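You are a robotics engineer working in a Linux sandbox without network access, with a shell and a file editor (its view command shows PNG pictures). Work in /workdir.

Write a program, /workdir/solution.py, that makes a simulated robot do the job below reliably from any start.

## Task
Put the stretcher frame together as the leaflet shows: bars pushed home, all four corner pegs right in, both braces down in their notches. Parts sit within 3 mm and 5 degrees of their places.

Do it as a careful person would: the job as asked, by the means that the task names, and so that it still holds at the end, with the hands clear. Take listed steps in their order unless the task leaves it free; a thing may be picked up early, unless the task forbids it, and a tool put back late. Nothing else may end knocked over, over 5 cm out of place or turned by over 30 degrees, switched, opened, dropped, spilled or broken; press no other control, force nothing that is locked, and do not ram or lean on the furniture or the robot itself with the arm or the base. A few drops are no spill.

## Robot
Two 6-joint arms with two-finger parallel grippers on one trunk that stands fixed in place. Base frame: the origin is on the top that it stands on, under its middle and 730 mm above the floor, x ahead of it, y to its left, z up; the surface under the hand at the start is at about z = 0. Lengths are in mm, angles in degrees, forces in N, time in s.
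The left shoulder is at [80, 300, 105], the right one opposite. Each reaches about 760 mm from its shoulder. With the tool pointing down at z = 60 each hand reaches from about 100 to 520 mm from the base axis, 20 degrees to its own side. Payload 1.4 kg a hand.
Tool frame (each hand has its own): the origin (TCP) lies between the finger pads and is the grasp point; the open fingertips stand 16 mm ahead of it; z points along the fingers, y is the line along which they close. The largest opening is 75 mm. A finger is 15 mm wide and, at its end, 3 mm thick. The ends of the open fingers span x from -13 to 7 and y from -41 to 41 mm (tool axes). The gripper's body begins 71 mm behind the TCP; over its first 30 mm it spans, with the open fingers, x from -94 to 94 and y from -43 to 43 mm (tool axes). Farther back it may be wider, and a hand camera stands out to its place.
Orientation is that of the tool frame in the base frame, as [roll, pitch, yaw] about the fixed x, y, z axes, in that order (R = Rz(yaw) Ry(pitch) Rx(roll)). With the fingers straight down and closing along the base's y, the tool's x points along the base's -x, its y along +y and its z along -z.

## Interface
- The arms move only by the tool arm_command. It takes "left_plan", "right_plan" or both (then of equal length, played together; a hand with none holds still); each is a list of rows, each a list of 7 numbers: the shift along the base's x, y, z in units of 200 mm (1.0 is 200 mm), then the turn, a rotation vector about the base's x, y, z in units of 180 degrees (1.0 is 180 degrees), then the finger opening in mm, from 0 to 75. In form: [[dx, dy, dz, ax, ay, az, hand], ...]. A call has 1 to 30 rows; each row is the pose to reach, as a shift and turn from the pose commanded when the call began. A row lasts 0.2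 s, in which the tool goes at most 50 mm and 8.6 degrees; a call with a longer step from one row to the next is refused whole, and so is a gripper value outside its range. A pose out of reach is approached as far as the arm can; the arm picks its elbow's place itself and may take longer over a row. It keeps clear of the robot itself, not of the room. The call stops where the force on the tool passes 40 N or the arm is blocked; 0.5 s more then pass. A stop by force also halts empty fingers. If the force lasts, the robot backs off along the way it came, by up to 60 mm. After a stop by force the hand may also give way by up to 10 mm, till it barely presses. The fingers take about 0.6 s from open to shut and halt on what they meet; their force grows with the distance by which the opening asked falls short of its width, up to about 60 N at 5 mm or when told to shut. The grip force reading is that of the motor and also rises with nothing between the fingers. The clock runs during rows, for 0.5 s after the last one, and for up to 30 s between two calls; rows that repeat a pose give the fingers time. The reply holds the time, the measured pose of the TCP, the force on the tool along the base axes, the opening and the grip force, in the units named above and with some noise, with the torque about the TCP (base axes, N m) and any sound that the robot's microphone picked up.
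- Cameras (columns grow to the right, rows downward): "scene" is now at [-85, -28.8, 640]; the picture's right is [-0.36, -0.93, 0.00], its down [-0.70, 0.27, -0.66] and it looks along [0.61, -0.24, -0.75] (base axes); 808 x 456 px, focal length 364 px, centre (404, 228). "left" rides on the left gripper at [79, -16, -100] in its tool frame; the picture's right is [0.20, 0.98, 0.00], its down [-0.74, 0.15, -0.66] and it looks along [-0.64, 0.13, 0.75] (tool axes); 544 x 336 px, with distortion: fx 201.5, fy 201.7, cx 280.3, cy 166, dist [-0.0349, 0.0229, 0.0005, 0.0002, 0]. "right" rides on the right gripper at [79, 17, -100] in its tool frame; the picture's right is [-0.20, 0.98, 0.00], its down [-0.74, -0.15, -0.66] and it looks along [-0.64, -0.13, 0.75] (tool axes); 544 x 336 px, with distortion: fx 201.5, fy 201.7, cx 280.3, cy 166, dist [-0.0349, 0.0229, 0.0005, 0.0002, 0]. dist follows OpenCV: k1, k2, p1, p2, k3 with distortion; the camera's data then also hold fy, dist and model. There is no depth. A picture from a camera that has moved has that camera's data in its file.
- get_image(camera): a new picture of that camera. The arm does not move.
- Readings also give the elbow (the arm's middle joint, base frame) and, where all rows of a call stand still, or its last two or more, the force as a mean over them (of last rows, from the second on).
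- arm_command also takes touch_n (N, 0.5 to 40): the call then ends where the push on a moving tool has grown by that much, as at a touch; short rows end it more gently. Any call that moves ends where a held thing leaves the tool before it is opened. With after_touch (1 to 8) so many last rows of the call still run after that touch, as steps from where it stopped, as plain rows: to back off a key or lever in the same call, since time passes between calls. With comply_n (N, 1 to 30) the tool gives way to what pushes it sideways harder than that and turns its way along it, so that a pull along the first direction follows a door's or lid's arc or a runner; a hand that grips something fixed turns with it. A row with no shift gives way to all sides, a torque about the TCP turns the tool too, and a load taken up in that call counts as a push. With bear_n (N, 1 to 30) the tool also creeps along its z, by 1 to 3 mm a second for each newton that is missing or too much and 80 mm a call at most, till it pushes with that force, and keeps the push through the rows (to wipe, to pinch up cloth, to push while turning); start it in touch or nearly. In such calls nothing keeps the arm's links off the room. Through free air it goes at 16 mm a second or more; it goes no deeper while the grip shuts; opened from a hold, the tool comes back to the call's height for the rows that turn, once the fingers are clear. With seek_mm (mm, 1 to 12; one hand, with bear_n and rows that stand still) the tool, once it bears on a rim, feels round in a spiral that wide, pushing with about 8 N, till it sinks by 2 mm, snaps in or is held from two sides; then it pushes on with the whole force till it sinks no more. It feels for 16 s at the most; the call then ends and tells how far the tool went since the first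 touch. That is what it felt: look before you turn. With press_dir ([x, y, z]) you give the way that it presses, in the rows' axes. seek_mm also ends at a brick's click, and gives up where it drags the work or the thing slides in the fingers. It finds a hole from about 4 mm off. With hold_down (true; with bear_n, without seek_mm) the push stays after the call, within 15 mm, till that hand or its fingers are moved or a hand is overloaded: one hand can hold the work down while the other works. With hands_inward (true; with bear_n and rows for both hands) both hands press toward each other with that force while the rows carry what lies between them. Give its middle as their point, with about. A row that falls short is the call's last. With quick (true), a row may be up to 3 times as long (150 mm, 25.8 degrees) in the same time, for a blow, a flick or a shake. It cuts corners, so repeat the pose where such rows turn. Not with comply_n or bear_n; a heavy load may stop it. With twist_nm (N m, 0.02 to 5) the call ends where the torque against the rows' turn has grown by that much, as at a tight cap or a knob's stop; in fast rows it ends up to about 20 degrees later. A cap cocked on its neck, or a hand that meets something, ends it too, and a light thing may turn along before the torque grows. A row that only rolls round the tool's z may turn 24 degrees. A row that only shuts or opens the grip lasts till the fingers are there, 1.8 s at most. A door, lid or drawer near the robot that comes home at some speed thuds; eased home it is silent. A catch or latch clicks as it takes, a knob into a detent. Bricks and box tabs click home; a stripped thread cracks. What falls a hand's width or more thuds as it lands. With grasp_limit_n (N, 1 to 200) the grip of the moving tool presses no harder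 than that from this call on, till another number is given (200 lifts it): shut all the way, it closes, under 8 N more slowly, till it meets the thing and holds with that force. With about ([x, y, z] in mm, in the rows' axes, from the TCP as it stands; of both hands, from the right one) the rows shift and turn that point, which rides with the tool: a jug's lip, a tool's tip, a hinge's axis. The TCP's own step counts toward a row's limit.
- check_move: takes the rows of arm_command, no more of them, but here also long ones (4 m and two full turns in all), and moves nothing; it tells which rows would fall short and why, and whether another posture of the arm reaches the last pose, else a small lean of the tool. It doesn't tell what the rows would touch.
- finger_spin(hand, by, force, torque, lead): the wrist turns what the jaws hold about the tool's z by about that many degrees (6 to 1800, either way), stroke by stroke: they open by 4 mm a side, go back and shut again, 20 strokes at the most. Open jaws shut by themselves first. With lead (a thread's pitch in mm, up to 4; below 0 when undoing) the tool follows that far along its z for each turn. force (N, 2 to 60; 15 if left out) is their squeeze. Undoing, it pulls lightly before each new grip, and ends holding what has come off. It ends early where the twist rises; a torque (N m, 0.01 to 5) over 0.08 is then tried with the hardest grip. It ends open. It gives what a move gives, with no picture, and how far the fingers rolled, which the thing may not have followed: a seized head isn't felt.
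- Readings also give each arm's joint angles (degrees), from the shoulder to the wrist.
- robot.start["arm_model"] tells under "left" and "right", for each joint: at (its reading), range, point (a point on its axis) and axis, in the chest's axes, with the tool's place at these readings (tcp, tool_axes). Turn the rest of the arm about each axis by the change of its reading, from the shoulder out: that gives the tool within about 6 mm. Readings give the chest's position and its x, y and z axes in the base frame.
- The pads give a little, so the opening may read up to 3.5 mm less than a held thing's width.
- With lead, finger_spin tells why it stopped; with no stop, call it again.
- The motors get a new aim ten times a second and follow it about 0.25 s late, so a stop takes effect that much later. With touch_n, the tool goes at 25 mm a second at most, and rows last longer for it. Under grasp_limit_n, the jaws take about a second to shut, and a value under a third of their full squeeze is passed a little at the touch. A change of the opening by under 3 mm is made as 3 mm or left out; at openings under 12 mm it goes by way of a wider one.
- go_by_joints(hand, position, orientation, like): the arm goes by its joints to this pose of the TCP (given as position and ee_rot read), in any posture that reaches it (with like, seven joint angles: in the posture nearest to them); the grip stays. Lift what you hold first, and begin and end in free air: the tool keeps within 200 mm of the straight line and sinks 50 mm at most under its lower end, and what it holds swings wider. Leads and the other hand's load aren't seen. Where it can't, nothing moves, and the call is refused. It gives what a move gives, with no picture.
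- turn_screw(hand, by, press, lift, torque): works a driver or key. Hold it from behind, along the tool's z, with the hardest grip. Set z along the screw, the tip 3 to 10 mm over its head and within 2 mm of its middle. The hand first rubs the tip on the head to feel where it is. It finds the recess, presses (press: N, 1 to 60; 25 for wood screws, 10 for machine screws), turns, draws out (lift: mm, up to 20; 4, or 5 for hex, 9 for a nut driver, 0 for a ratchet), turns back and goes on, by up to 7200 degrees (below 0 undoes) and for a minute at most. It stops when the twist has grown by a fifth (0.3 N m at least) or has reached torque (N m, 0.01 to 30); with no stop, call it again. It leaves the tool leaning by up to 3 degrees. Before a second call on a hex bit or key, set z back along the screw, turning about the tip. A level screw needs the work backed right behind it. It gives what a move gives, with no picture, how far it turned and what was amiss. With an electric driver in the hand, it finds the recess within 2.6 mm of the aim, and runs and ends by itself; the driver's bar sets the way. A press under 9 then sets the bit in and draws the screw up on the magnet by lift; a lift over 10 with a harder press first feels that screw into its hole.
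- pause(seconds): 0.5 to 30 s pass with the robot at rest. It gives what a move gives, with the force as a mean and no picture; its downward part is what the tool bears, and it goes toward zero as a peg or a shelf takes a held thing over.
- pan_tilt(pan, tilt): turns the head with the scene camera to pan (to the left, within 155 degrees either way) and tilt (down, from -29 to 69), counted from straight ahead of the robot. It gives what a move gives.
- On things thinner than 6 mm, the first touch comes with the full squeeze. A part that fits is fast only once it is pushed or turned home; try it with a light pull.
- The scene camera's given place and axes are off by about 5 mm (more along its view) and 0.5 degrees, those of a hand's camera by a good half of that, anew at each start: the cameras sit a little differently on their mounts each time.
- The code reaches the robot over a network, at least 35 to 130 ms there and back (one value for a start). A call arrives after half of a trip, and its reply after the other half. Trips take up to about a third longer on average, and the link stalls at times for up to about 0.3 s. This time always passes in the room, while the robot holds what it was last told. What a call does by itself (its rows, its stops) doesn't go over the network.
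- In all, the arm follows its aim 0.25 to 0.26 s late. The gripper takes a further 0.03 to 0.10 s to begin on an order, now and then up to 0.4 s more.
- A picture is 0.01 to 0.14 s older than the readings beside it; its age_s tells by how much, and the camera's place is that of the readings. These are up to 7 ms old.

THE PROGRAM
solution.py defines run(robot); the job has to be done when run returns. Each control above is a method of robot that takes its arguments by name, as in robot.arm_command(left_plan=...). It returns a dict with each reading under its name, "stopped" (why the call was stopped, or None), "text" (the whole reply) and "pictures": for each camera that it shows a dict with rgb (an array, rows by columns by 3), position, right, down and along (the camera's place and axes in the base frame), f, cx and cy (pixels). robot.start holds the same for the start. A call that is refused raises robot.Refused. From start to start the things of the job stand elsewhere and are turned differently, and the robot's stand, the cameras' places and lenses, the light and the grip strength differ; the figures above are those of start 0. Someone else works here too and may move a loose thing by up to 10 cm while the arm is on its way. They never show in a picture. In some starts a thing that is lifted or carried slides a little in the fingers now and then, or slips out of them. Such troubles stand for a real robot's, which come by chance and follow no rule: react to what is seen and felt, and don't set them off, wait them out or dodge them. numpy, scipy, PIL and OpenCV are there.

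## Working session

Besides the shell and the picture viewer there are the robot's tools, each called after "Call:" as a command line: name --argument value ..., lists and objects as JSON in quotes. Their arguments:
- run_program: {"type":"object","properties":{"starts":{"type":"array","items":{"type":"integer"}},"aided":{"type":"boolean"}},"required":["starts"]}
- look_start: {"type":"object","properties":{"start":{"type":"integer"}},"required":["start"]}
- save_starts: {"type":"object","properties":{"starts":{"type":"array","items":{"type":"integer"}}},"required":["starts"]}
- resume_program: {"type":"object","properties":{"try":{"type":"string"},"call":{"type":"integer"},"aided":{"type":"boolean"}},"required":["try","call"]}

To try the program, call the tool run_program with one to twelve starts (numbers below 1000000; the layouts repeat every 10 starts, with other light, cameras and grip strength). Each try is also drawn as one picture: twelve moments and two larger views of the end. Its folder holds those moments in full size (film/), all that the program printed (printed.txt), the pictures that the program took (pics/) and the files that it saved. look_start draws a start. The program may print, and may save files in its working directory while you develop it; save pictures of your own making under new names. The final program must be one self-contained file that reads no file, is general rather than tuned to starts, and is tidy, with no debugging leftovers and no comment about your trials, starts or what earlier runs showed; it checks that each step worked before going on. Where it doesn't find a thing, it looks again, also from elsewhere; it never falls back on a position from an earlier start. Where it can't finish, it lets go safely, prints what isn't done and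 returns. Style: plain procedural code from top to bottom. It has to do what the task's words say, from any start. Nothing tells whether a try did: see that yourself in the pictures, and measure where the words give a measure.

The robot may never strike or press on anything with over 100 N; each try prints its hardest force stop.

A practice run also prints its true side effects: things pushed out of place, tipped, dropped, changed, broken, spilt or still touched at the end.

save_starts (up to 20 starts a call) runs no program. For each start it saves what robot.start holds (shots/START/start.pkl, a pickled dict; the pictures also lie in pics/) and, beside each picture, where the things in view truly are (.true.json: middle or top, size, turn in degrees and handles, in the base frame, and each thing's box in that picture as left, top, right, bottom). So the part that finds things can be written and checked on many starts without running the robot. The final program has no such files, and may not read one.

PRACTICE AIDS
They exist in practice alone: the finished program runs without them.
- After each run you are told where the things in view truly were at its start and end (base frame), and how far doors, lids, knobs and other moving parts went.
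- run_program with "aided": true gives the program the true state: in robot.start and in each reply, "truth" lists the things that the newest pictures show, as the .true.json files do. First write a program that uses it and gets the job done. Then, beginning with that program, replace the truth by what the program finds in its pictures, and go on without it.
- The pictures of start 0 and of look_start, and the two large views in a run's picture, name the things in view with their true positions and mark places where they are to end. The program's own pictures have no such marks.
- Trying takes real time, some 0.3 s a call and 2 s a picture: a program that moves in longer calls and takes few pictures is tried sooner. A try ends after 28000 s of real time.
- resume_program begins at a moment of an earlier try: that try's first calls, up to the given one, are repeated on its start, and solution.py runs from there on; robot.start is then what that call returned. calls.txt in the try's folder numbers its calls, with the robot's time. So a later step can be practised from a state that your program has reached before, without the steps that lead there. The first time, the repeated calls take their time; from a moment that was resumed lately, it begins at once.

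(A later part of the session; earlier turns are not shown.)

```bash
cd /workdir && cat src/80_run.py src/50_look.py; grep -n caught runs/050_start109/looks.txt; cat dev/e4.py dev/e16.py
```

```text
# ---------------------------------------------------------------- the job

def sight_board(robot, arms):
    for pan in (None, -30., 0., -60., 30., 60.):
        if pan is not None:
            robot.pan_tilt(pan=pan, tilt=48.)
        board = find_board(scene_view(robot, arms))
        if board:
            board.spread = lying(0, 0)
            return board
    raise Trouble("the work board is nowhere to be seen")


def start_work(robot):
    """Finds the board and the parts, and gives each part its place in the frame."""
    arms = [new_arm(robot, hand) for hand in ("left", "right")]
    board = sight_board(robot, arms)
    arm = min(arms, key=lambda a: norm(a.points[0] - board.pose[:3, 3]))
    arm.mount = fit_mount(robot.start["pictures"][arm.hand], arm.mount, arm.opening)
    work = SimpleNamespace(arm=arm, arms=arms, board=board, parts=[board])
    take_up_aim(arm)
    missing = ["long bar", "long bar", "short bar", "short bar", "long brace", "short brace", "holder"]
    for attempt in range(6):
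        for part in find_parts(work, missing, attempt):
            work.parts.append(part)
            missing.remove(part.kind)
        if not missing:
            break
    else:
        raise Trouble(f"the {missing[0]} is nowhere to be seen")
    of_kind = lambda kind: [part for part in work.parts if part.kind == kind]
    work.first, work.second = sorted(of_kind("long bar"), key=lambda bar: norm(bar.pose[:3, 3] - first_bar_spot(work)[:3, 3]))
    work.sides = sorted(of_kind("short bar"), key=lambda bar: -place_of(inverse(board.pose), bar.pose[:3, 3])[0])
    work.bars = [work.first, *work.sides, work.second]
    work.braces, work.holder = of_kind("short brace") + of_kind("long brace"), of_kind("holder")[0]
    work.corners = [(bar, side) for bar in (work.first, work.second) for side in work.sides]
    homes = [(0, 0, 0, 0), (-LONG_HOLE, SHORT_HOLE, 0, 90), (LONG_HOLE, SHORT_HOLE, 0, 90), (0, 2 * SHORT_HOLE, 0, 0),
             (0, SHORT_HOLE, BRACE_SEAT, 90), (0, SHORT_HOLE, BRACE_SEAT, 0)]
    for part, home in zip(work.bars + work.braces, homes):
        part.home = flat_pose(*home)
    sockets = [pose((x, 0, HOLDER_TOP)) for x in PEG_SOCKETS]
    work.pegs = [Part("peg", work.holder.pose @ socket, lying(1, 0), seat=(work.holder, socket)) for socket in sockets]
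    work.parts += work.pegs
    return work


def get_bearings(work):
    """Sweeps the hand's camera over the board, to learn how far the arm's readings are off."""
    for bearing, reach in ((42, 330), (15, 270), (-15, 270), (-42, 330))[::1 if work.arm.q[0] > 0 else -1]:
        glide(work.arm, post(work, bearing, reach), 30)
        look(work)


def steps_left(work):
    """The leaflet's steps that aren't done, in order: what is amiss, what the hand may hold for it, the step and its parts."""
    steps = [] if first_bar_laid(work) else [("the first long bar isn't laid out", [work.first], lay_first_bar)]
    steps += [("a short bar isn't home", [bar], fit_short_bar, bar) for bar in work.sides if not joined(work, bar)]
    if not joined(work, work.second):
        steps.append(("the second long bar isn't home", [work.second], fit_second_bar))
    steps += [("a peg has fallen", [], retrieve_peg, peg) for peg in work.pegs if not (peg.seat or peg.lost or peg.held)]
    steps += [("a corner peg isn't in", [], fit_peg, *corner) for corner in work.corners if not pegged(work, *corner)]
    steps += [(f"the {brace.kind} isn't down", [brace], step, brace)
              for brace, step in zip(work.braces, (fit_short_brace, fit_long_brace)) if not brace_down(work, brace)]
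    if not steps and not (at_home(work, work.second, 1.8) and all(at_home(work, part, 2.5) for part in work.sides + work.braces)):
        steps.append(("the frame isn't square", [], true_up))
    return steps


def empty_hand(work):
    if work.arm.load in work.pegs:
        put_peg_back(work)
    elif work.arm.load:
        put_aside(work, work.arm.load)


def recover(work):
    """After a mishap: backs off and looks for what has gone astray."""
    rise(work)
    take_up_aim(work.arm)
    find_lost(work)
    if not work.arm.load:
        get_bearings(work)
        for peg in work.pegs:
            if peg.lost:
                find_peg(work, peg)


def assemble(work, mishaps):
    shaken = False
    for _ in range(40):
        try:
            if shaken:
                recover(work)
            elif not work.arm.learned:
                get_bearings(work)
            shaken = False
            find_lost(work)
            if not (steps := steps_left(work)):
                return
            DEBUG_STEP(work, steps[0][0])
            amiss, may_hold, step, *parts = steps[0]
            if work.arm.load not in may_hold:
                empty_hand(work)
            step(work, *parts)
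            if steps[0] in steps_left(work):
                raise Trouble(amiss)
        except (Trouble, work.arm.robot.Refused) as trouble:
            print("Trouble:", trouble)
            shaken, mishaps = True, mishaps - 1
            if mishaps < 0:
                return


def stand_back(work):
    """Leaves the hand empty and high above the board's side."""
    arm = work.arm
    for last_resort in (False, True):
        try:
            if not last_resort:
                empty_hand(work)
            elif arm.load:
                lowest = place_of(true_pose(arm) @ arm.in_hand, SHAPES[arm.load.kind].edges[:, :3])[:, 2].min()
                sink(work, lowest - BOARD_TOP - BAR_TOP)
                let_go(work)
            rise(work)
            glide(arm, post(work, -42), 25)
            return
        except (Trouble, arm.robot.Refused) as trouble:
            print("Trouble:", trouble)


def run(robot):
    try:
        work = start_work(robot)
    except (Trouble, robot.Refused) as trouble:
        print(f"Nothing is done: {trouble}.")
        return
    assemble(work, mishaps=12)
    stand_back(work)
    left = [amiss for amiss, *_ in steps_left(work)]
    print(f"Not done: {'; '.join(left)}." if left else "The frame is together.")


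# ---------------------------------------------------------------- keeping track of the parts

def spread_about(frame, spread, part):
    """A spread that is given in a frame's axes and about its origin, in the base's axes and about the part's origin."""
    change = np.kron(np.eye(2), frame[:3, :3])
    change[:3, 3:] = np.radians(np.cross(frame[:3, :3].T, part.pose[:3, 3] - frame[:3, 3])).T
    return change @ spread @ change.T


def leaning(part):
    """How unsure the height and lean are of a part that lies on others."""
    return spread_about(part.pose, spread_of(0, 0, 3, 3, 1.5, 0), part) * (part.pose[2, 3] > BOARD_TOP + 1)


def unsettle(parts, mm, degrees):
    for part in parts:
        part.spread = part.spread + lying(mm, degrees)


def lay_flat(part, height=BOARD_TOP):
    part.pose, part.spread = flat_pose(*part.pose[:2, 3], height, yaw_of(part.pose)), lying(1.5, .7)


def expect_parts(work, tool):
    """Sets where each part should be by now, and how unsure that is."""
    arm = work.arm
    for part in work.parts[1:]:
        if part.held:
            part.pose, part.spread = tool @ arm.in_hand, spread_about(tool, arm.play, part)
        elif part.seat:
            host, where = part.seat
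            part.pose, part.spread, part.lost = host.pose @ where, spread_of(1, 1, .1, .3, .3, .01), host.lost
        else:
            unsettle([part], .15, .06)


def hand_view(arm, picture, tool):
    view = make_view(picture, tool @ arm.mount)
    hide_gripper(view, arm.mount, arm.opening)
    return view


def room_to_move(part, tool):
    """How a part may have moved unnoticed: in the fingers, up or down in its hole, or over the board."""
    if part.held:
        slip = spread_of(2.5, .3, 2.5, .5, 8, .5) if part.kind == "peg" else spread_of(5, .3, 4, .5, 5, .5)
        return spread_about(tool, slip, part)
    return spread_of(0, 0, 6, 2, 2, 0) if part.seat else lying(7, 15 if part.kind == "peg" else 3) + leaning(part)


def look(work, *needed):
    """Fits the parts to a new picture of the hand's camera, and so learns where the hand truly is.

    Parts that don't match are first given more room to have moved, and then left out."""
    arm = work.arm
    picture, tool = arm.robot.get_image(camera=arm.hand)["pictures"][arm.hand], true_pose(arm)
    expect_parts(work, tool)
    parts = [part for part in work.parts if not part.lost]
    before = [(part, part.pose, part.spread) for part in parts]
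    doubt, seen, astray = 2 * error_spread(arm) + spread_of(2, 2, 1.5, .6, .6, .6), tool, []
    best_share = dict.fromkeys(parts, 0)
    for attempt in range(4):
        for part, where, spread in before:
            part.pose, part.spread = seen @ arm.in_hand if part.held else where, spread
        for part in astray:
            best_share[part] = max(best_share[part], part.share)
            if attempt == 2:
                part.spread = part.spread + room_to_move(part, seen)
            if attempt == 3:
                plainly_gone = part.seen > 60 and best_share[part] < .45 - .15 * min(part.false_alarms, 2)
                part.lost = not part.held and (part in needed or plainly_gone)
        view = hand_view(arm, picture, seen)
        spread = fit(view, [part for part in parts if not part.lost], doubt, seen[:3, 3], ignored=astray if attempt == 3 else ())
        seen = view.camera @ inverse(arm.mount)
        DEBUG(work, view, parts, gap(seen, tool), picture)
        doubtful = [part for part in astray if attempt == 2 and (part.kind == "peg" or not part.held and part not in needed)]
        enough = lambda part: .8 if part in doubtful else .6 - .15 * min(part.false_alarms, 3)
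        astray = [part for part in parts[1:] if part.seen > 15 and part.share < enough(part) and (not part.seat or part in needed)]
        if not astray:
            break
    if sum(part.seen * part.share for part in parts if not part.held and not part.lost) < 40:
        raise Trouble("the hand's camera shows too little of what should be there")
    learn_error(arm, seen, spread)
    if arm.load:
        arm.in_hand = inverse(seen) @ arm.load.pose
    for part in needed:
        if part.lost:
            if part.seat and not part.seat[0].lost:
                part.seat = None
            raise Trouble(f"the {part.kind} isn't where it was")


def post(work, bearing, reach=330):
    """The tool pointing down, high over the board, at this bearing from the arm's foot."""
    R = turn(Z, bearing)
    return pose(work.arm.points[0] * (1, 1, 0) + R @ (reach, 0, 135), R @ DOWN)


def survey(work, attempt):
    """Pictures of the head's camera with the arm to one side and then to the other, so that one shows what the other hides.

    Later attempts turn the head, put the arm elsewhere and use the hand's camera too.
    Gives the pictures and the parts whose places are known."""
    arm, views = work.arm, []
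    if attempt:
        x, y, _ = work.board.pose[:3, 3]
        arm.robot.pan_tilt(pan=float(np.degrees(np.arctan2(y, x + 85)) + 12 * (-1) ** attempt), tilt=50.)
    for bearing in sorted([(-42, 42), (-42, 0, 42), (-55, -15, 30), (-30, 15, 55)][attempt % 4], reverse=bool(arm.q[0] > 0)):
        glide(arm, post(work, bearing), 30)
        views.append(scene_view(arm.robot, work.arms))
        if arm.learned and not arm.load:
            views.append(hand_view(arm, arm.robot.get_image(camera=arm.hand)["pictures"][arm.hand], true_pose(arm)))
    known = [part for part in work.parts if not part.lost and not part.held]
    for view in views:
        fit(view, [replace(part) for part in known], spread_of(5, 5, 6, .5, .5, .5), view.camera[:3, 3])
    return views, known


def tally(views, known, parts, wide=False):
    """Fits the parts to each of the views; gives for each by how many its matched edge points pass 60 in 100."""
    scores = np.zeros(len(parts))
    for view in views:
        fit(view, [replace(part) for part in known] + parts, spread_of(.5, .5, .5, .05, .05, .05), view.camera[:3, 3], wide)
        scores += [part.seen * (part.share - .6) for part in parts]
        for part in parts:
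            part.spread = part.spread + lying(1.5, .5) + leaning(part) / 3
    return scores


def find_parts(work, kinds, attempt):
    """Searches the board for parts of these kinds; gives those that were found."""
    views, known = survey(work, attempt)
    found = [Part(kind, where, lying(4, 1.5)) for kind, where in search(views, known, kinds)]
    return [replace(part, spread=lying(2.5, .8)) for part, score in zip(found, tally(views, known, found)) if score > 3]


def ways_to_lie(kind, where, known):
    """A part at this place: flat on the board, and, near other parts, also on them or leaning against them."""
    flat = Part(kind, flat_pose(*where[:2, 3], BOARD_TOP, yaw_of(where)), lying(8, 3))
    if kind == "holder" or not any(overlap(flat, other, 25) for other in known[1:]):
        return [flat]
    rest = at_rest(kind, where, known)
    poses = [rest] + [lifted(flat.pose, rest[2, 3] - BOARD_TOP + 4) @ pose(rotation=turn(X, roll)) for roll in (-15, 15)]
    return [flat] + [Part(kind, T, spread_about(T, spread_of(12, 12, 5, 8, 2, 5), flat)) for T in poses]


def find_lost(work):
    """Searches for the parts that weren't where they should be, about their last places and all over the board."""
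    lost = lambda: [part for part in work.parts if part.lost and part.kind != "peg"]
    for attempt in range(1, 5):
        if not lost():
            return
        rise(work)
        views, known = survey(work, attempt)
        sightings = search(views, known, [part.kind for part in lost()])
        for kind, last in [(part.kind, part.pose) for part in lost()]:
            places = [last] + [T for k, T in sightings if k == kind]
            guesses = [guess for where in places for guess in ways_to_lie(kind, where, known)]
            for guess in guesses:
                tally(views, known, [guess], True)
            scores = [tally(views, known, [guess])[0] for guess in guesses]
            if max(scores) > 10:
                found = guesses[np.argmax(scores)]
                if found.pose[2, 3] < BOARD_TOP + 2.5:
                    lay_flat(found)
                alike = [part for part in lost() if part.kind == kind]
                part = min(alike, key=lambda part: norm(part.pose[:3, 3] - found.pose[:3, 3]))
                part.false_alarms += norm(off_from(found, part.pose)[:3, 3]) < 3
                DEBUG_NOTE("found", NAME(work, part), xyy(part.pose), "->", xyy(found.pose), found.pose[2, 3].round(1), np.array(scores))
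                part.pose, part.spread, part.lost = found.pose, lying(2.5, .8) + leaning(found), False
                known.append(part)
    if lost():
        raise Trouble(f"the {lost()[0].kind} is nowhere to be seen")

_run=run
class Capped(Log):
    def __getattr__(s,name):
        call=Log.__getattr__(s,name)
        def c(**kw):
            r=call(**kw)
            if r.get('time',0)>2300: raise SystemExit('time cap')
            return r
        return c
def run(robot):
    robot=Capped(robot); _run(robot); robot.get_image(camera='scene')

class Done(BaseException): pass
def run(robot):
    global LOUD
    robot=Log(robot); work=LOAD(robot,'__CK__'); n=[0]
    step=DEBUG_STEP
    def count(work,name):
        n[0]+=1
        if n[0]>1: raise Done
        step(work,name)
    globals()['DEBUG_STEP']=count
    try: assemble(work,3)
    except Done: pass
```

```bash
cd /workdir && cat runs/050_start109/printed.txt | tail; cat runs/049_start109/printed.txt | head -30; cat runs/049_start111/printed.txt | head -40; ./mkr e16 049_start111 96; ls runs/049_start111/ck_* | head -30
```

```text
[71] Trouble: the hand doesn't get to where it should
[609] The frame is together.
[77] Trouble: the right arm stopped: what it held has slipped out
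[88] found S1 [ 385.5 -540.8   -3. ] -> [ 382.8 -540.    -2.5] 12.0 [142.3 143. ]
[125] Trouble: the hand doesn't get to where it should
[202] Trouble: the right arm stopped: what it held has slipped out
[214] found B [ 372.8 -690.4  180. ] -> [ 372.5 -691.3 -179.6] 12.0 [85.8 86.3]
[762] The frame is together.
runs/049_start111/ck_127.pkl
runs/049_start111/ck_14.pkl
runs/049_start111/ck_182.pkl
runs/049_start111/ck_222.pkl
runs/049_start111/ck_326.pkl
runs/049_start111/ck_442.pkl
runs/049_start111/ck_487.pkl
runs/049_start111/ck_556.pkl
runs/049_start111/ck_63.pkl
runs/049_start111/ck_639.pkl
runs/049_start111/ck_680.pkl
runs/049_start111/ck_96.pkl
```

Call:
resume_program --try "049_start111" --call 96

```text
start 111: the program ran to its end; ended at 276 s after 82 calls; force stops 0; side effects: none; picture: runs/051_start111/film.png
truly, at the start (base frame, mm): long stretcher bar middle [251.0, -314.0, 23.0], turned 89.0 degrees; long stretcher bar middle [369.0, -691.0, 23.0], turned 180.0 degrees; short stretcher bar middle [382.0, -542.0, 23.0], turned 87.0 degrees; short stretcher bar middle [371.0, -91.0, 23.0], turned 91.0 degrees; short cross brace middle [371.0, -616.0, 18.0], turned 179.0 degrees; long cross brace middle [382.0, -16.0, 18.0], turned 179.0 degrees; corner peg middle [469.0, 67.0, 32.0], turned 89.0 degrees; corner peg middle [419.0, 68.0, 32.0], turned 89.0 degrees; corner peg middle [369.0, 69.0, 32.0], turned 89.0 degrees; corner peg middle [319.0, 70.0, 32.0], turned 89.0 degrees; work board middle [376.0, -316.0, 6.0], turned 89.0 degrees; peg holder middle [394.0, 68.0, 24.0], turned 89.0 degrees
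truly, at the end (base frame, mm): long stretcher bar middle [251.0, -314.0, 23.0], turned 89.0 degrees; long stretcher bar middle [369.0, -691.0, 23.0], turned 180.0 degrees; short stretcher bar middle [350.0, -449.0, 23.0], turned 89.0 degrees; short stretcher bar middle [357.0, -182.0, 23.0], turned 89.0 degrees; short cross brace middle [371.0, -616.0, 18.0], turned 179.0 degrees; long cross brace middle [382.0, -16.0, 18.0], turned 179.0 degrees; corner peg middle [469.0, 67.0, 32.0], turned 89.0 degrees; corner peg middle [419.0, 68.0, 32.0], turned 89.0 degrees; corner peg middle [369.0, 69.0, 32.0], turned 89.0 degrees; corner peg middle [319.0, 70.0, 32.0], turned 89.0 degrees; work board middle [376.0, -316.0, 6.0], turned 89.0 degrees; peg holder middle [394.0, 68.0, 24.0], turned 89.0 degrees; leaflet middle [24.0, -613.0, 133.0], turned 89.0 degrees
```

```bash
cd /workdir && cat runs/051_start111/printed.txt; grep -n caught runs/051_start111/looks.txt; ./mkr e16 049_start116 384; cat runs/049_start116/printed.txt;  ls runs/049_start116/ck_*
```

```text
10:[121] caught [-1.1  0.6  0.7  0.1  0.4 -0.1] [-0.3  1.8  1.4  2.3  1.6  1.1]
[28] Trouble: the right arm stopped: what it held has slipped out
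[40] found S0 [354.4 -69.2   3.1] -> [352.6 -67.9   2.5] 12.0 [164.7 163.3]
[59] Trouble: the right arm stopped: what it held has slipped out
[71] found S0 [351.3 -68.9   2.5] -> [350.7 -68.5   2. ] 12.0 [171.9 170.4]
[405] Trouble: the fingers shut to 0.0 mm, not on the peg
[686] The frame is together.
runs/049_start116/ck_14.pkl
runs/049_start116/ck_140.pkl
runs/049_start116/ck_247.pkl
runs/049_start116/ck_316.pkl
runs/049_start116/ck_384.pkl
runs/049_start116/ck_415.pkl
runs/049_start116/ck_453.pkl
runs/049_start116/ck_48.pkl
runs/049_start116/ck_496.pkl
runs/049_start116/ck_563.pkl
runs/049_start116/ck_617.pkl
runs/049_start116/ck_79.pkl
```

Call:
resume_program --try "049_start116" --call 384

```text
start 116: the program ran to its end; ended at 708 s after 40 calls; force stops 0; side effects: none; picture: runs/052_start116/film.png
truly, at the start (base frame, mm): long stretcher bar middle [249.0, -296.0, 23.0], turned 91.0 degrees; long stretcher bar middle [380.0, -669.0, 23.0], turned -178.0 degrees; short stretcher bar middle [387.0, -519.0, 23.0], turned 89.0 degrees; short stretcher bar middle [360.0, -69.0, 23.0], turned 93.0 degrees; short cross brace middle [379.0, -594.0, 18.0], turned -179.0 degrees; long cross brace middle [369.0, 6.0, 18.0], turned -179.0 degrees; corner peg middle [452.0, 93.0, 32.0], turned 91.0 degrees; corner peg middle [402.0, 92.0, 32.0], turned 91.0 degrees; corner peg middle [352.0, 91.0, 32.0], turned 91.0 degrees; corner peg middle [302.0, 90.0, 32.0], turned 91.0 degrees; work board middle [374.0, -294.0, 6.0], turned 91.0 degrees; peg holder middle [377.0, 91.0, 24.0], turned 91.0 degrees
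truly, at the end (base frame, mm): long stretcher bar middle [247.0, -299.0, 23.0], turned 90.0 degrees; long stretcher bar middle [453.0, -293.0, 23.0], turned 91.0 degrees; short stretcher bar middle [350.0, -428.0, 23.0], turned 92.0 degrees; short stretcher bar middle [349.0, -164.0, 23.0], turned 91.0 degrees; short cross brace middle [378.0, -594.0, 18.0], turned -179.0 degrees; long cross brace middle [369.0, 6.0, 18.0], turned -179.0 degrees; corner peg middle [452.0, 93.0, 32.0], turned 91.0 degrees; corner peg middle [402.0, 92.0, 32.0], turned 91.0 degrees; corner peg middle [248.0, -431.0, 30.0], turned 3.0 degrees; corner peg middle [247.0, -167.0, 30.0], turned 76.0 degrees; work board middle [374.0, -294.0, 6.0], turned 91.0 degrees; peg holder middle [377.0, 91.0, 24.0], turned 91.0 degrees; leaflet middle [39.0, -645.0, 133.0], turned 84.0 degrees
```

```bash
cd /workdir && cat runs/052_start116/printed.txt; cat runs/052_start116/looks.txt | cut -c1-220 | head -60
```

```text
[384] STEP a corner peg isn't in
  [386] look [ 0.9 -0.3  0.2 -0.  -0.2 -0.1] bd:53/1.0 B:65/1.0 A:248/1.0 S0:104/1.0 lb:113/1.0 S1:105/1.0 sb:114/1.0 p3:36/1.0
  [388] look [ 0.  -0.4  0.4 -0.  -0.   0. ] bd:71/1.0 B:112/1.0 A:199/1.0 S0:142/1.0 S1:95/1.0 sb:148/1.0
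[388] frame A [ 244.  -296.5  -89.3] S0 [0.09, 0.34, -0.1] S1 [-0.07, 0.03, -0.02] B [-0.18, 0.61, -0.07]
[388] gaps [ 0.5 -0.  -0.1  0.2] [ 0.1  0.7 -0.1  0.5] -0.2
[388] peg tilt 15 48
  [390] look [ 1.  -0.  -0.  -0.2  0.1 -0. ] bd:67/1.0 lb:144/1.0 h:127/1.0 p0:25/0.9 p1:15/1.0 p2:36/1.0
  [394] look [-0.3 -0.1 -0.7 -0.1  0.2  0.1] bd:69/1.0 lb:95/1.0 h:130/1.0 p0:17/0.9 p2:32/1.0
  [396] look [ 0.6 -0.3 -0.5  0.1 -0.   0.1] bd:69/1.0 lb:98/1.0 h:119/1.0 p2:29/1.0
  [402] look [ 0.4 -0.6  0.1  0.2  0.   0. ] bd:71/1.0 lb:97/1.0 h:110/1.0 p2:25/1.0
  [404] look [-0.2  0.1  0.2  0.1  0.1  0.1] bd:67/1.0 lb:99/1.0 h:132/1.0 p0:21/1.0 p1:17/1.0 p2:16/1.0
  [406] look [-0.2  0.6  0.8 -0.5  0.2  0.2] bd:62/1.0 lb:86/1.0 h:132/1.0 p0:23/0.9 p1:29/1.0 p2:23/1.0
  [408] look [-0.3  0.3  0.4  0.  -0.1  0. ] bd:86/0.6 B:160/1.0 A:131/1.0 S1:95/1.0 sb:51/1.0 p2:22/1.0
  [410] look [ 0.3  0.1 -0.4 -0.  -0.1  0.1] bd:120/0.6 B:148/1.0 A:150/1.0 S1:92/1.0 sb:53/1.0 p2:23/1.0
  [416] look [-0.1 -0.2 -0.2 -0.   0.1  0. ] bd:131/0.6 B:149/1.0 A:155/1.0 S1:88/1.0 sb:52/1.0 p2:21/1.0
[416] hover [-0.3 -0.2  1.6]
[420] peg 16.1(3) 10.3(3) 4.7(1) -1.0(4)
  [424] look [-0.2  1.9  0.2 -0.  -0.1 -0.2] bd:104/0.6 B:154/1.0 A:142/1.0 S1:86/0.9 sb:65/1.0 p2:32/1.0
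[424] proud 0.5 32.0
```

```bash
cd /workdir && cp -r src bak/src_052 && ./mkfinal && python3 dev/lint.py; sed -n 1,460p solution.py
```

```text
2005 solution.py
unused global run
default unused true_up most_skew
longest [(132, 1741), (132, 1648), (132, 1469), (132, 1337), (131, 1501), (131, 964), (131, 846), (131, 346), (131, 337), (131, 178), (131, 164), (131, 117), (130, 1929), (130, 1401), (130, 1159), (130, 1072), (130, 408), (130, 4), (129, 1290), (129, 1214), (129, 960), (128, 1541), (128, 1175), (128, 364), (128, 362)]
"""Puts the stretcher frame together with one arm, in the leaflet's order: bars, corner pegs, braces.

The head's camera finds the board and the parts. After that, the parts' shapes are fitted to each picture of the hand's camera,
which tells both where they are and where the hand truly is. Every step is looked at afterwards, and done again if it didn't work.
Poses are 4 x 4 matrices in the base frame; lengths are in mm and angles in degrees. A "spread" is a pose's covariance.
"""
from contextlib import suppress
from dataclasses import dataclass, replace
from types import SimpleNamespace

import cv2
import numpy as np
from scipy.spatial.transform import Rotation

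X, Y, Z = np.eye(3)


# ---------------------------------------------------------------- poses

def pose(position=(0, 0, 0), rotation=np.eye(3)):
    T = np.eye(4)
    T[:3, :3], T[:3, 3] = rotation, position
    return T


def turn(axis, degrees):
    return cv2.Rodrigues(np.radians(degrees) * np.asarray(axis, float))[0]


def rotvec(R):
    """The rotation vector of R, in degrees."""
    return np.degrees(Rotation.from_matrix(R).as_rotvec())


def inverse(T):
    return pose(-T[:3, :3].T @ T[:3, 3], T[:3, :3].T)


def place_of(T, points):
    return np.asarray(points, float) @ T[:3, :3].T + T[:3, 3]


def nudged(T, step, pivot=None):
    """T shifted by step[:3] (mm) and turned by step[3:] (degrees) about the pivot."""
    pivot = T[:3, 3] if pivot is None else pivot
    R = turn(step[3:], 1)
    return pose(pivot + R @ (T[:3, 3] - pivot) + step[:3], R @ T[:3, :3])


def lifted(T, mm):
    return pose(mm * Z) @ T


def gap(goal, T):
    """The step that takes T to goal."""
    return np.r_[goal[:3, 3] - T[:3, 3], rotvec(goal[:3, :3] @ T[:3, :3].T)]


def yaw_of(T):
    return np.degrees(np.arctan2(T[1, 0], T[0, 0]))


def flat_pose(x, y, z, yaw):
    return pose((x, y, z), turn(Z, yaw))


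def norm(v):
    return float(np.linalg.norm(v))


def unit(v):
    return v / np.linalg.norm(v, axis=-1, keepdims=True)


# ---------------------------------------------------------------- the parts' shapes
# A part's own frame: x along it, z up from its underside (a peg's: from under its head).

BOARD_TOP, BAR_TOP, BAR_HALF, NOTCH_HALF, NOTCH_FLOOR = 12., 20.5, 17.9, 12.55, 9.5
LONG_HOLE, SHORT_HOLE = 132., 102.
BRACE_TOP, BRACE_HALF, BRACE_SEAT, LAP_HALF, LAP_FLOOR = 10.3, 11.9, 10., 12.6, 4.9
HOLDER_TOP, HEAD_TOP, HEAD_RADIUS, PEG_TIP = 22.5, 11.8, 7.3, np.array([0, 0, -19.3])
SIZES = {"board": (880, 350, BOARD_TOP), "long bar": (300, 36, BAR_TOP), "short bar": (240, 36, BAR_TOP),
         "long brace": (299, 24, BRACE_TOP), "short brace": (238, 24, BRACE_TOP), "holder": (200, 40, HOLDER_TOP),
         "peg": (15, 15, HEAD_TOP)}

# Rough colours, as [log brightness, log red/blue, log green/red].
WOOD, BRACE, GREY = np.array([.15, .45, -.16]), np.array([-.05, .68, -.29]), np.array([0., 0, 0])
GREEN, BROWN, TABLE = np.array([-.85, -.2, .35]), np.array([-1.15, .46, -.29]), np.array([-.1, .66, -.23])
SHADE = np.array([-.65, .05, -.02])


def segment(a, b, spacing=1.0):
    """Points along an edge, as rows of [place, step to the next, number]."""
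    a, b = np.array(a, float), np.array(b, float)
    n = max(1, round(norm(b - a) / spacing) - 1)
    t = np.arange(1, n + 1)[:, None] / (n + 1)
    return np.c_[a + t * (b - a), np.tile((b - a) / (n + 1), (n, 1)), np.arange(n) - n // 2]


def circle(x, z, radius, n=32):
    a = np.arange(n) * 2 * np.pi / n
    c, s, zero = radius * np.cos(a), radius * np.sin(a), np.zeros(n)
    return np.c_[x + c, s, z + zero, -s * 2 * np.pi / n, c * 2 * np.pi / n, zero, np.arange(n) * 2]


def extruded(half_outline, half_width, spacing=1.0):
    """The edges of a part whose side view is this outline and its mirror image."""
    outline = list(half_outline) + [(-x, z) for x, z in reversed(half_outline)]
    edges = []
    for (x0, z0), (x1, z1) in zip(outline, outline[1:] + outline[:1]):
        edges.append(segment((x0, -half_width, z0), (x0, half_width, z0), spacing))
        edges += [segment((x0, y, z0), (x1, y, z1), spacing) for y in (-half_width, half_width)]
    return edges


def shape(colour, side, edges, slabs=(), holes=(), rods=(), slot=None):
    """slabs: (x0, x1, half width, z0, z1), mirrored in x, as is the shaded slot; holes: (x, z, radius); rods: (radius, z0, z1)."""
    boxes = np.array([[(a, -y, z0), (b, y, z1)] for x0, x1, y, z0, z1 in slabs
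                      for a, b in (((x0, x1), (-x1, -x0)) if x0 else ((-x1, x1),))])
    edges = edges + [circle(*hole) for hole in holes] + [circle(0, z, r) for r, z0, z1 in rods for z in (z0, z1)]
    return SimpleNamespace(colour=colour, side=side, edges=np.vstack(edges), boxes=boxes, holes=holes, rods=rods, slot=slot)


def long_bar_shape():
    end, slot, low, high = 150, 114, 7.1, 14
    outline = [(end, 0), (end, low), (slot, low), (slot, high), (end, high), (end, BAR_TOP),
               (NOTCH_HALF, BAR_TOP), (NOTCH_HALF, NOTCH_FLOOR)]
    slabs = [(0, end, BAR_HALF, 0, low), (0, slot, BAR_HALF, low, NOTCH_FLOOR), (NOTCH_HALF, slot, BAR_HALF, NOTCH_FLOOR, high),
             (NOTCH_HALF, end, BAR_HALF, high, BAR_TOP)]
    return shape(WOOD, WOOD + SHADE, extruded(outline, BAR_HALF), slabs, [(x, BAR_TOP, 4.05) for x in (-LONG_HOLE, LONG_HOLE)],
                 slot=(slot - .1, end - .01, BAR_HALF - .01, low - .01, high + .01))


def short_bar_shape():
    shoulder, taper, tip, low, high, half = 84, 115.8, 119.8, 6.9, 13.5, 17.8
    edges = extruded([(shoulder, 0), (shoulder, BAR_TOP), (NOTCH_HALF, BAR_TOP), (NOTCH_HALF, NOTCH_FLOOR)], BAR_HALF)
    for s in (-1, 1):
        edges += [segment((s * tip, 3 - half, z), (s * tip, half - 3, z)) for z in (low + 1.5, high - 1.4)]
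        for z in (low, high):
            edges.append(segment((s * shoulder, -half, z), (s * shoulder, half, z)))
            edges += [segment((s * shoulder, y, z), (s * taper, y, z)) for y in (-half, half)]
    slabs = [(0, shoulder, BAR_HALF, 0, NOTCH_FLOOR), (NOTCH_HALF, shoulder, BAR_HALF, NOTCH_FLOOR, BAR_TOP),
             (shoulder, taper, half, low, high), (shoulder, tip, half - 3, low + 1.5, high - 1.4)]
    return shape(WOOD, WOOD + SHADE, edges, slabs, [(x, high, 3.8) for x in (-SHORT_HOLE, SHORT_HOLE)])


SHAPES = {
    "board": shape(GREY, TABLE + SHADE, extruded([(440, 0), (440, BOARD_TOP)], 175, 2), [(0, 440, 175, 0, BOARD_TOP)]),
    "long bar": long_bar_shape(),
    "short bar": short_bar_shape(),
    "short brace": shape(BRACE, BRACE + SHADE,
                         extruded([(119.2, 0), (119.2, BRACE_TOP), (LAP_HALF, BRACE_TOP), (LAP_HALF, LAP_FLOOR)], BRACE_HALF),
                         [(0, 119.2, BRACE_HALF, 0, LAP_FLOOR), (LAP_HALF, 119.2, BRACE_HALF, LAP_FLOOR, BRACE_TOP)]),
    "long brace": shape(BRACE, BRACE + SHADE,
                        extruded([(LAP_HALF, LAP_FLOOR), (LAP_HALF, 0), (149.5, 0), (149.5, BRACE_TOP)], BRACE_HALF),
                        [(LAP_HALF, 149.5, BRACE_HALF, 0, LAP_FLOOR), (0, 149.5, BRACE_HALF, LAP_FLOOR, BRACE_TOP)]),
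    "holder": shape(GREEN, GREEN, extruded([(100.3, 0), (100.3, HOLDER_TOP)], 20), [(0, 100.3, 20, 0, HOLDER_TOP)]),
    "peg": shape(BROWN, BROWN, [], rods=[(HEAD_RADIUS, .2, HEAD_TOP - .5), (3.5, -16.3, .2), (1.9, PEG_TIP[2], -16.3)]),
}


# ---------------------------------------------------------------- fitting the shapes to a picture

COLOUR_SPREAD, DARK_SPREAD = np.array([.45, .1, .07]), np.array([.3, .35, .15])  # a dark thing's tint changes with the light on it
GAMMA = 1.5


def camera_pose(picture):
    axes = np.c_[picture["right"], picture["down"], picture["along"]]
    return pose(picture["position"], Rotation.from_matrix(axes).as_matrix())


def make_view(picture, camera):
    rgb = picture["rgb"].astype(np.float32)
    r, g, b = np.log(np.moveaxis(rgb, 2, 0) + 8)
    return SimpleNamespace(light=(rgb / 255) ** GAMMA, tone=np.dstack([(r + g + b) / 3, r - b, g - r]), camera=camera,
                           hidden=np.zeros(r.shape, np.uint8), f=np.array([picture["f"], picture.get("fy", picture["f"])]),
                           centre=np.array([picture["cx"], picture["cy"]]), dist=np.array(picture.get("dist", np.zeros(5)), float))


def project(view, points):
    """Pixels of points that are given in the camera's frame."""
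    x, y = (points[:, :2] / np.maximum(points[:, 2:], 1)).T
    k1, k2, p1, p2, k3 = view.dist
    r2 = np.minimum(x * x + y * y, 6)
    k = 1 + r2 * (k1 + r2 * (k2 + r2 * k3))
    return view.centre + view.f * np.c_[x * k + 2 * p1 * x * y + p2 * (r2 + 2 * x * x),
                                        y * k + 2 * p2 * x * y + p1 * (r2 + 2 * y * y)]


def pixels_of(view, points):
    return project(view, place_of(inverse(view.camera), points))


def in_sight(view, pixels):
    h, w = view.hidden.shape
    u, v = np.round(np.clip(pixels, -1e4, 1e4)).astype(int).T
    inside = (u >= 2) & (u < w - 2) & (v >= 2) & (v < h - 2)
    return inside & (view.hidden[v.clip(0, h - 1), u.clip(0, w - 1)] == 0)


def cast(parts, origin, rays):
    """How far each ray goes (in ray lengths), and the colour that it should meet there: none behind the board (parts[0])."""
    depth = origin[2] / np.maximum(-rays[:, 2], 1e-6)
    ground = place_of(inverse(parts[0].pose), origin + depth[:, None] * rays)
    colour = np.where(((ground[:, 1] < -165) | (np.abs(ground[:, 0]) > 560))[:, None], np.nan, TABLE)
    for part in parts:
        form, back = SHAPES[part.kind], inverse(part.pose)
        o, d = place_of(back, origin), rays @ back[:3, :3].T + 1e-12
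        up = part.pose[2, :3]
        for low, high in form.boxes:
            a, b = (low - o) / d, (high - o) / d
            enter = np.minimum(a, b)
            t = enter.max(1)
            hit = np.flatnonzero((t < np.maximum(a, b).min(1)) & (t > 0) & (t < depth))
            depth[hit] = t[hit]
            colour[hit] = np.where(np.abs(up[enter[hit].argmax(1)])[:, None] > .7, form.colour, form.side)
            p = o + t[hit, None] * d[hit]
            for x, z, radius in form.holes:
                colour[hit[(np.hypot(p[:, 0] - x, p[:, 1]) < radius) & (np.abs(p[:, 2] - z) < .01)]] = form.colour + 2 * SHADE
            if form.slot:
                x0, x1, y, z0, z1 = form.slot
                colour[hit[((np.abs(p) > (x0, -1, z0)) & (np.abs(p) < (x1, y, z1))).all(1)]] = form.colour + 2 * SHADE
        for radius, z0, z1 in form.rods:
            a, b = (d[:, :2] ** 2).sum(1), d[:, :2] @ o[:2]
            root = np.sqrt(np.maximum(b * b - a * (o[:2] @ o[:2] - radius ** 2), 0))
            ends = (np.array([[z0], [z1]]) - o[2]) / d[:, 2]
            t = np.maximum((-b - root) / a, ends.min(0))
            hit = np.flatnonzero((t < np.minimum((-b + root) / a, ends.max(0))) & (t > 0) & (t < depth))
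            depth[hit] = t[hit]
            colour[hit] = np.where((t == ends.min(0))[hit, None], form.colour, form.side)
    return depth, colour


def outline_of(part, eye):
    """A part's edge points in its own frame; a rod's flanks depend on where it is seen from."""
    form = SHAPES[part.kind]
    flank = unit(np.cross(Z, place_of(inverse(part.pose), eye)) + 1e-9)
    return np.vstack([form.edges] + [segment(s * r * flank + z0 * Z, s * r * flank + z1 * Z)
                                     for r, z0, z1 in form.rods for s in (-1, 1)])


def thin_out(view, points, steps, numbers, spacing):
    """Of edge points in the camera's frame, those in sight about `spacing` pixels apart; with their pixels and normals."""
    pixels = project(view, points)
    along = project(view, points + steps) - pixels
    length = np.linalg.norm(along, axis=1) + 1e-6
    every = 2 ** np.round(np.log2(spacing / length)).clip(0, 6)
    keep = np.flatnonzero((points[:, 2] > 20) & (numbers % every == 0) & in_sight(view, pixels))
    return keep, pixels[keep], along[keep, ::-1] * (1, -1) / length[keep, None]


def edge_samples(view, parts, spacing, outlines_only, ignored):
    """The edge points that should show in the picture, and the change of colour to expect across each."""
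    eye, back = view.camera[:3, 3], inverse(view.camera)
    rows = [outline_of(part, eye) for part in parts]
    owner = np.concatenate([np.full(len(r), i) for i, r in enumerate(rows)])
    points = np.vstack([place_of(back @ part.pose, r[:, :3]) for part, r in zip(parts, rows)])
    steps = np.vstack([r[:, 3:6] @ (back @ part.pose)[:3, :3].T for part, r in zip(parts, rows)])
    rows = np.vstack(rows)
    keep, pixels, normals = thin_out(view, points, steps, rows[:, 6], spacing)
    points, owner, crosswise = points[keep], owner[keep], np.abs(unit(rows[keep, 3:6])[:, 0]) < .8
    across = np.c_[normals / view.f, np.zeros(len(keep))]
    rays = np.vstack([points / points[:, 2:] + k * across for k in (0, -.6, .6, -2.2, 2.2, -8, 8)])
    depth, colour = cast(parts, eye, rays @ view.camera[:3, :3].T)
    colour = colour.reshape(7, -1, 3)
    change = colour[4] - colour[3] if outlines_only else colour[2] - colour[1]
    tinted = np.linalg.norm((change / COLOUR_SPREAD)[:, 1:], axis=1) > 2.5
    lone = (colour[1] == colour[3]).all(1) & (colour[2] == colour[4]).all(1)
    usable = (depth[:len(keep)] > points[:, 2] - 1) & (np.linalg.norm((colour[2] - colour[1]) / COLOUR_SPREAD, axis=1) > .8)
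    usable &= np.array([part not in ignored for part in parts])[owner] & (tinted | lone & (not outlines_only))
    wooden_top, board = (colour[..., :2] > (-.2, .3)).all(2), (colour == GREY).all(2)
    # The far side of a narrow gap would be taken for the edge.
    usable &= ~(wooden_top[3] & wooden_top[4] | (board[3:5] & wooden_top[5:]).any(0))
    dark = np.array([part.kind == "peg" for part in parts])[owner[usable], None]
    probe = change[usable] / np.where(dark, DARK_SPREAD, COLOUR_SPREAD * (1e3 if outlines_only else 1, 1, 1)) ** 2
    return SimpleNamespace(points=points[usable], owner=owner[usable], pixels=pixels[usable], normals=normals[usable],
                           crosswise=crosswise[usable], weight=np.where(lone, 1, .15)[usable],
                           probe=probe / (probe * change[usable]).sum(1, keepdims=True))


def profiles(image, samples, offsets):
    """The picture's values along each sample's normal, smoothed along the edge."""
    line = samples.pixels[:, None] + offsets[None, :, None] * samples.normals[:, None]
    along = (samples.normals[:, ::-1] * (1, -1))[:, None]
    return sum(cv2.remap(image, (line + k * along).astype(np.float32), None, cv2.INTER_LINEAR, borderMode=cv2.BORDER_REPLICATE)
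               for k in (-1, 0, 1)) / 3


def edge_candidates(view, samples, reach, count):
    """Up to `count` offsets (pixels) along each normal at which the expected edge may lie, and how well each matches."""
    step, rows = .5, np.arange(len(samples.pixels))[:, None]
    offsets = np.arange(-reach - 3, reach + 3.1, step)
    tone = np.einsum("nkc,nc->nk", profiles(view.tone, samples, offsets), samples.probe)
    jump = tone[:, 6:] - tone[:, :-6]
    middle = offsets[3:-3]
    free = in_sight(view, (samples.pixels[:, None] + middle[None, :, None] * samples.normals[:, None]).reshape(-1, 2))
    peaks = np.where((jump >= np.roll(jump, 1, 1)) & (jump > np.roll(jump, -1, 1)) & free.reshape(jump.shape), jump, 0)[:, 3:-3]
    best = np.argsort(-peaks, axis=1)[:, :count]
    match = np.clip((peaks[rows, best] - .12) / .35, 0, 1)
    rgb = profiles(view.light, samples, offsets)
    slope = rgb[:, 2:] - rgb[:, :-2]
    at = best + 6
    way = rgb[rows, at + 4] - rgb[rows, at - 4]
    near = at[..., None] + np.arange(-4, 5)
    steep = np.einsum("nckd,ncd->nck", slope[rows[..., None], near - 1], way)
    steep = np.maximum(steep - .4 * steep[..., 2:-2].max(2, keepdims=True), 0) * np.hanning(13)[2:-2] + 1e-12
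    return (steep * offsets[near]).sum(2) / steep.sum(2), match


def pixel_motion(view, samples, pivots):
    """How far each sample moves along its normal per mm and per degree of a motion about its pivot."""
    p, n = samples.points, samples.normals * view.f
    pull = np.c_[n, -(n * p[:, :2]).sum(1) / p[:, 2]] / p[:, 2:] @ view.camera[:3, :3].T
    return np.c_[pull, np.radians(np.cross(place_of(view.camera, p) - pivots, pull))]


def settle(motion, offsets, match, weight, information, pull, step, widths, noise):
    """The step that draws the samples to their candidates, as the window about each narrows."""
    for width in widths:
        likeness = match * np.exp(-.5 * ((offsets - (motion @ step)[:, None]) / width) ** 2)
        total = likeness.sum(1) + 1e-9
        w = weight * total / (total + .25) / max(noise, width) ** 2
        normal = information + motion.T @ (motion * w[:, None])
        step = np.linalg.solve(normal, pull + motion.T @ (w * (likeness * offsets).sum(1) / total))
    return step, normal


def agreement(motion, offsets, match, steps, width):
    shifts = (steps @ motion.T).astype(np.float32)
    return (match * np.maximum(1 - ((offsets - shifts[..., None]) / (2 * width)) ** 2, 0)).max(-1)


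def fit(view, parts, camera_spread, pivot, wide=True, ignored=()):
    """Moves the camera and the parts, each within its spread, till their edges lie on the picture's.

    A part with `held` set rides with the camera. Leaves in each part how many edge points were in sight and what share matched."""
    n, random = len(parts), np.random.default_rng(0)
    prior = np.zeros((6 * n + 6, 6 * n + 6))
    for i, spread in enumerate([part.spread for part in parts] + [camera_spread]):
        prior[6 * i:6 * i + 6, 6 * i:6 * i + 6] = np.linalg.inv(spread)
    moved = np.zeros(6 * n + 6)
    normal = prior
    for part in parts:
        part.seen, part.share = 0, 0.
    for spacing, reach, widths in [(12, 36, (4, 3, 2, 2))][:wide] + [(7, 9, (4, 3, 2.5, 2, 1.5, 1)), (4, 3, (1.5, 1, .8, .6, .6))]:
        samples = edge_samples(view, parts, spacing, reach > 20, ignored)
        if len(samples.owner) < 10:
            break
        offsets, match = edge_candidates(view, samples, reach, 4 if reach > 20 else 2)
        motion = np.zeros((len(offsets), n + 1, 6))
        centres = np.array([part.pose[:3, 3] for part in parts])
        motion[np.arange(len(offsets)), samples.owner] = pixel_motion(view, samples, centres[samples.owner])
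        loose = np.array([not part.held for part in parts])[samples.owner]
        motion[:, n] = -pixel_motion(view, samples, pivot) * loose[:, None]
        motion = motion.reshape(len(offsets), -1)
        guesses = [np.zeros(6 * n + 6)]
        if reach > 20:
            draws = random.multivariate_normal(np.zeros(len(prior)), np.linalg.inv(prior), 600, method="cholesky")
            draws *= random.uniform(.2, 1.2, (600, 1))
            guesses += list(draws[np.argsort(-agreement(motion, offsets, match, draws, 4).sum(1))[:7]])
        results = [settle(motion, offsets, match, samples.weight if reach < 20 else 1, prior, -prior @ moved, guess, widths, .7)
                   for guess in guesses]
        step, normal = max(results, key=lambda r: agreement(motion, offsets, match, r[0], 1.5).sum() - .5 * r[0] @ prior @ r[0])
        moved += step
        for i, part in enumerate(parts):
            part.pose = nudged(part.pose, step[6 * i:6 * i + 6])
            if part.held:
                part.pose = nudged(part.pose, step[-6:], pivot)
        view.camera = nudged(view.camera, step[-6:], pivot)
        good = agreement(motion, offsets, match, step, .6) > .3
        for i, part in enumerate(parts):
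            weight = samples.weight * (samples.owner == i)
            across = weight * samples.crosswise
            part.seen = weight.sum()
            part.share = min(weight @ good / max(weight.sum(), 1), (across @ good + 4) / (across.sum() + 4) + .2)
    spread = np.linalg.inv(normal)
    for i, part in enumerate(parts):
        part.spread = spread[6 * i:6 * i + 6, 6 * i:6 * i + 6]
    return spread[-6:, -6:]


def spread_of(*sigmas):
    return np.diag(np.square(np.maximum(sigmas, 1e-3)))


def lying(mm, degrees):
    return spread_of(mm, mm, 0, 0, 0, degrees)


@dataclass(eq=False)
class Part:
    kind: str
    pose: np.ndarray
    spread: np.ndarray
    home: np.ndarray = None  # its pose in the finished frame
    seat: tuple = None  # the part that it sits in, and its pose there
    held: bool = False
    lost: bool = False
    false_alarms: int = 0  # how often it seemed lost and was found in its old place
    seen: float = 0
    share: float = 0


# ---------------------------------------------------------------- the fingers in their own camera's picture
# Points of a finger: x and z of the tool frame, y outward from its pad.

FINGER = np.array([(6.6, 24.6, -52), (7.2, 7.3, -11.7), (6.6, 2.8, 15.7), (6.6, .1, 15.7), (-5.5, -.35, 14.3), (-59.2, 2.8, -45)])
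FINGER_ROOT = np.array([(7, 26, -52), (7, 24, -71), (7, 2, -71), (-59, 2, -71), (-59, 24, -71)])
GRIPPER_BODY = np.array([(x, y, z) for x, z in ((6, -63), (6, -110), (-60, -66), (-60, -110)) for y in (-45, 45)], float)


def finger_points(points, side, opening):
    return (points + (0, opening / 2, 0)) * (1, side, 1)


def hide_gripper(view, mount, opening):
    """Marks the pixels that the gripper covers."""
    blocks = [finger_points(p, side, opening)
              for side in (-1, 1) for p in (FINGER[1:], np.vstack([FINGER[:2], FINGER[-1:], FINGER_ROOT]))]
    for block in blocks + [GRIPPER_BODY]:
        corners = project(view, place_of(inverse(mount), block))
        cv2.fillConvexPoly(view.hidden, cv2.convexHull(np.round(corners * 8).astype(np.int32)), 1, shift=3)
    view.hidden = cv2.dilate(view.hidden, np.ones((5, 5)))


def finger_samples(view, opening):
    """Points of the fingers' outline, where the picture should go from dark to light."""
    back, rows, inner = inverse(view.camera), [], []
    for side in (-1, 1):
        corners = finger_points(FINGER, side, opening)
        pad_shows = side * view.camera[1, 3] < opening / 2 - 3
        for i in (0, 1, 2, 3, 4) if pad_shows else (0, 1, 2):
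            rows.append(segment(corners[i], corners[i + 1], .5))
            inner.append(np.tile(finger_points(np.array([0, 3, -10.]), side, opening), (len(rows[-1]), 1)))
    rows, inner = np.vstack(rows), np.vstack(inner)
    points = place_of(back, rows[:, :3])
    keep, pixels, normals = thin_out(view, points, rows[:, 3:6] @ back[:3, :3].T, rows[:, 6], 2)
    normals *= np.sign(((pixels - pixels_of(view, inner[keep])) * normals).sum(1, keepdims=True))
    keep, pixels, normals = (a[pixels[:, 1] < view.centre[1] + 75] for a in (keep, pixels, normals))
    return SimpleNamespace(points=points[keep], pixels=pixels, normals=normals, probe=np.tile([1.2, 0, 0], (len(keep), 1)))


def fit_mount(picture, mount, opening):
    """Where the camera truly sits on the gripper, by the fingers' outline in its picture."""
    view, moved = make_view(picture, mount), np.zeros(6)
    prior = np.linalg.inv(spread_of(3, 3, 3, .35, .35, .35))
    for reach, widths in ((16, (10, 7, 5, 3, 2)), (5, (2, 1.5, 1)), (3, (1, .7, .7))):
        samples = finger_samples(view, opening)
        offsets, match = edge_candidates(view, samples, reach, 2)
        motion = -pixel_motion(view, samples, view.camera[:3, 3])
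        step, _ = settle(motion, offsets, match, 1, prior, -prior @ moved, np.zeros(6), widths, .7)
        view.camera = nudged(view.camera, step)
        moved += step
    return view.camera


# ---------------------------------------------------------------- the arms
# "Read" poses are those of the motors; "true" poses are those that the hand's camera shows.
```

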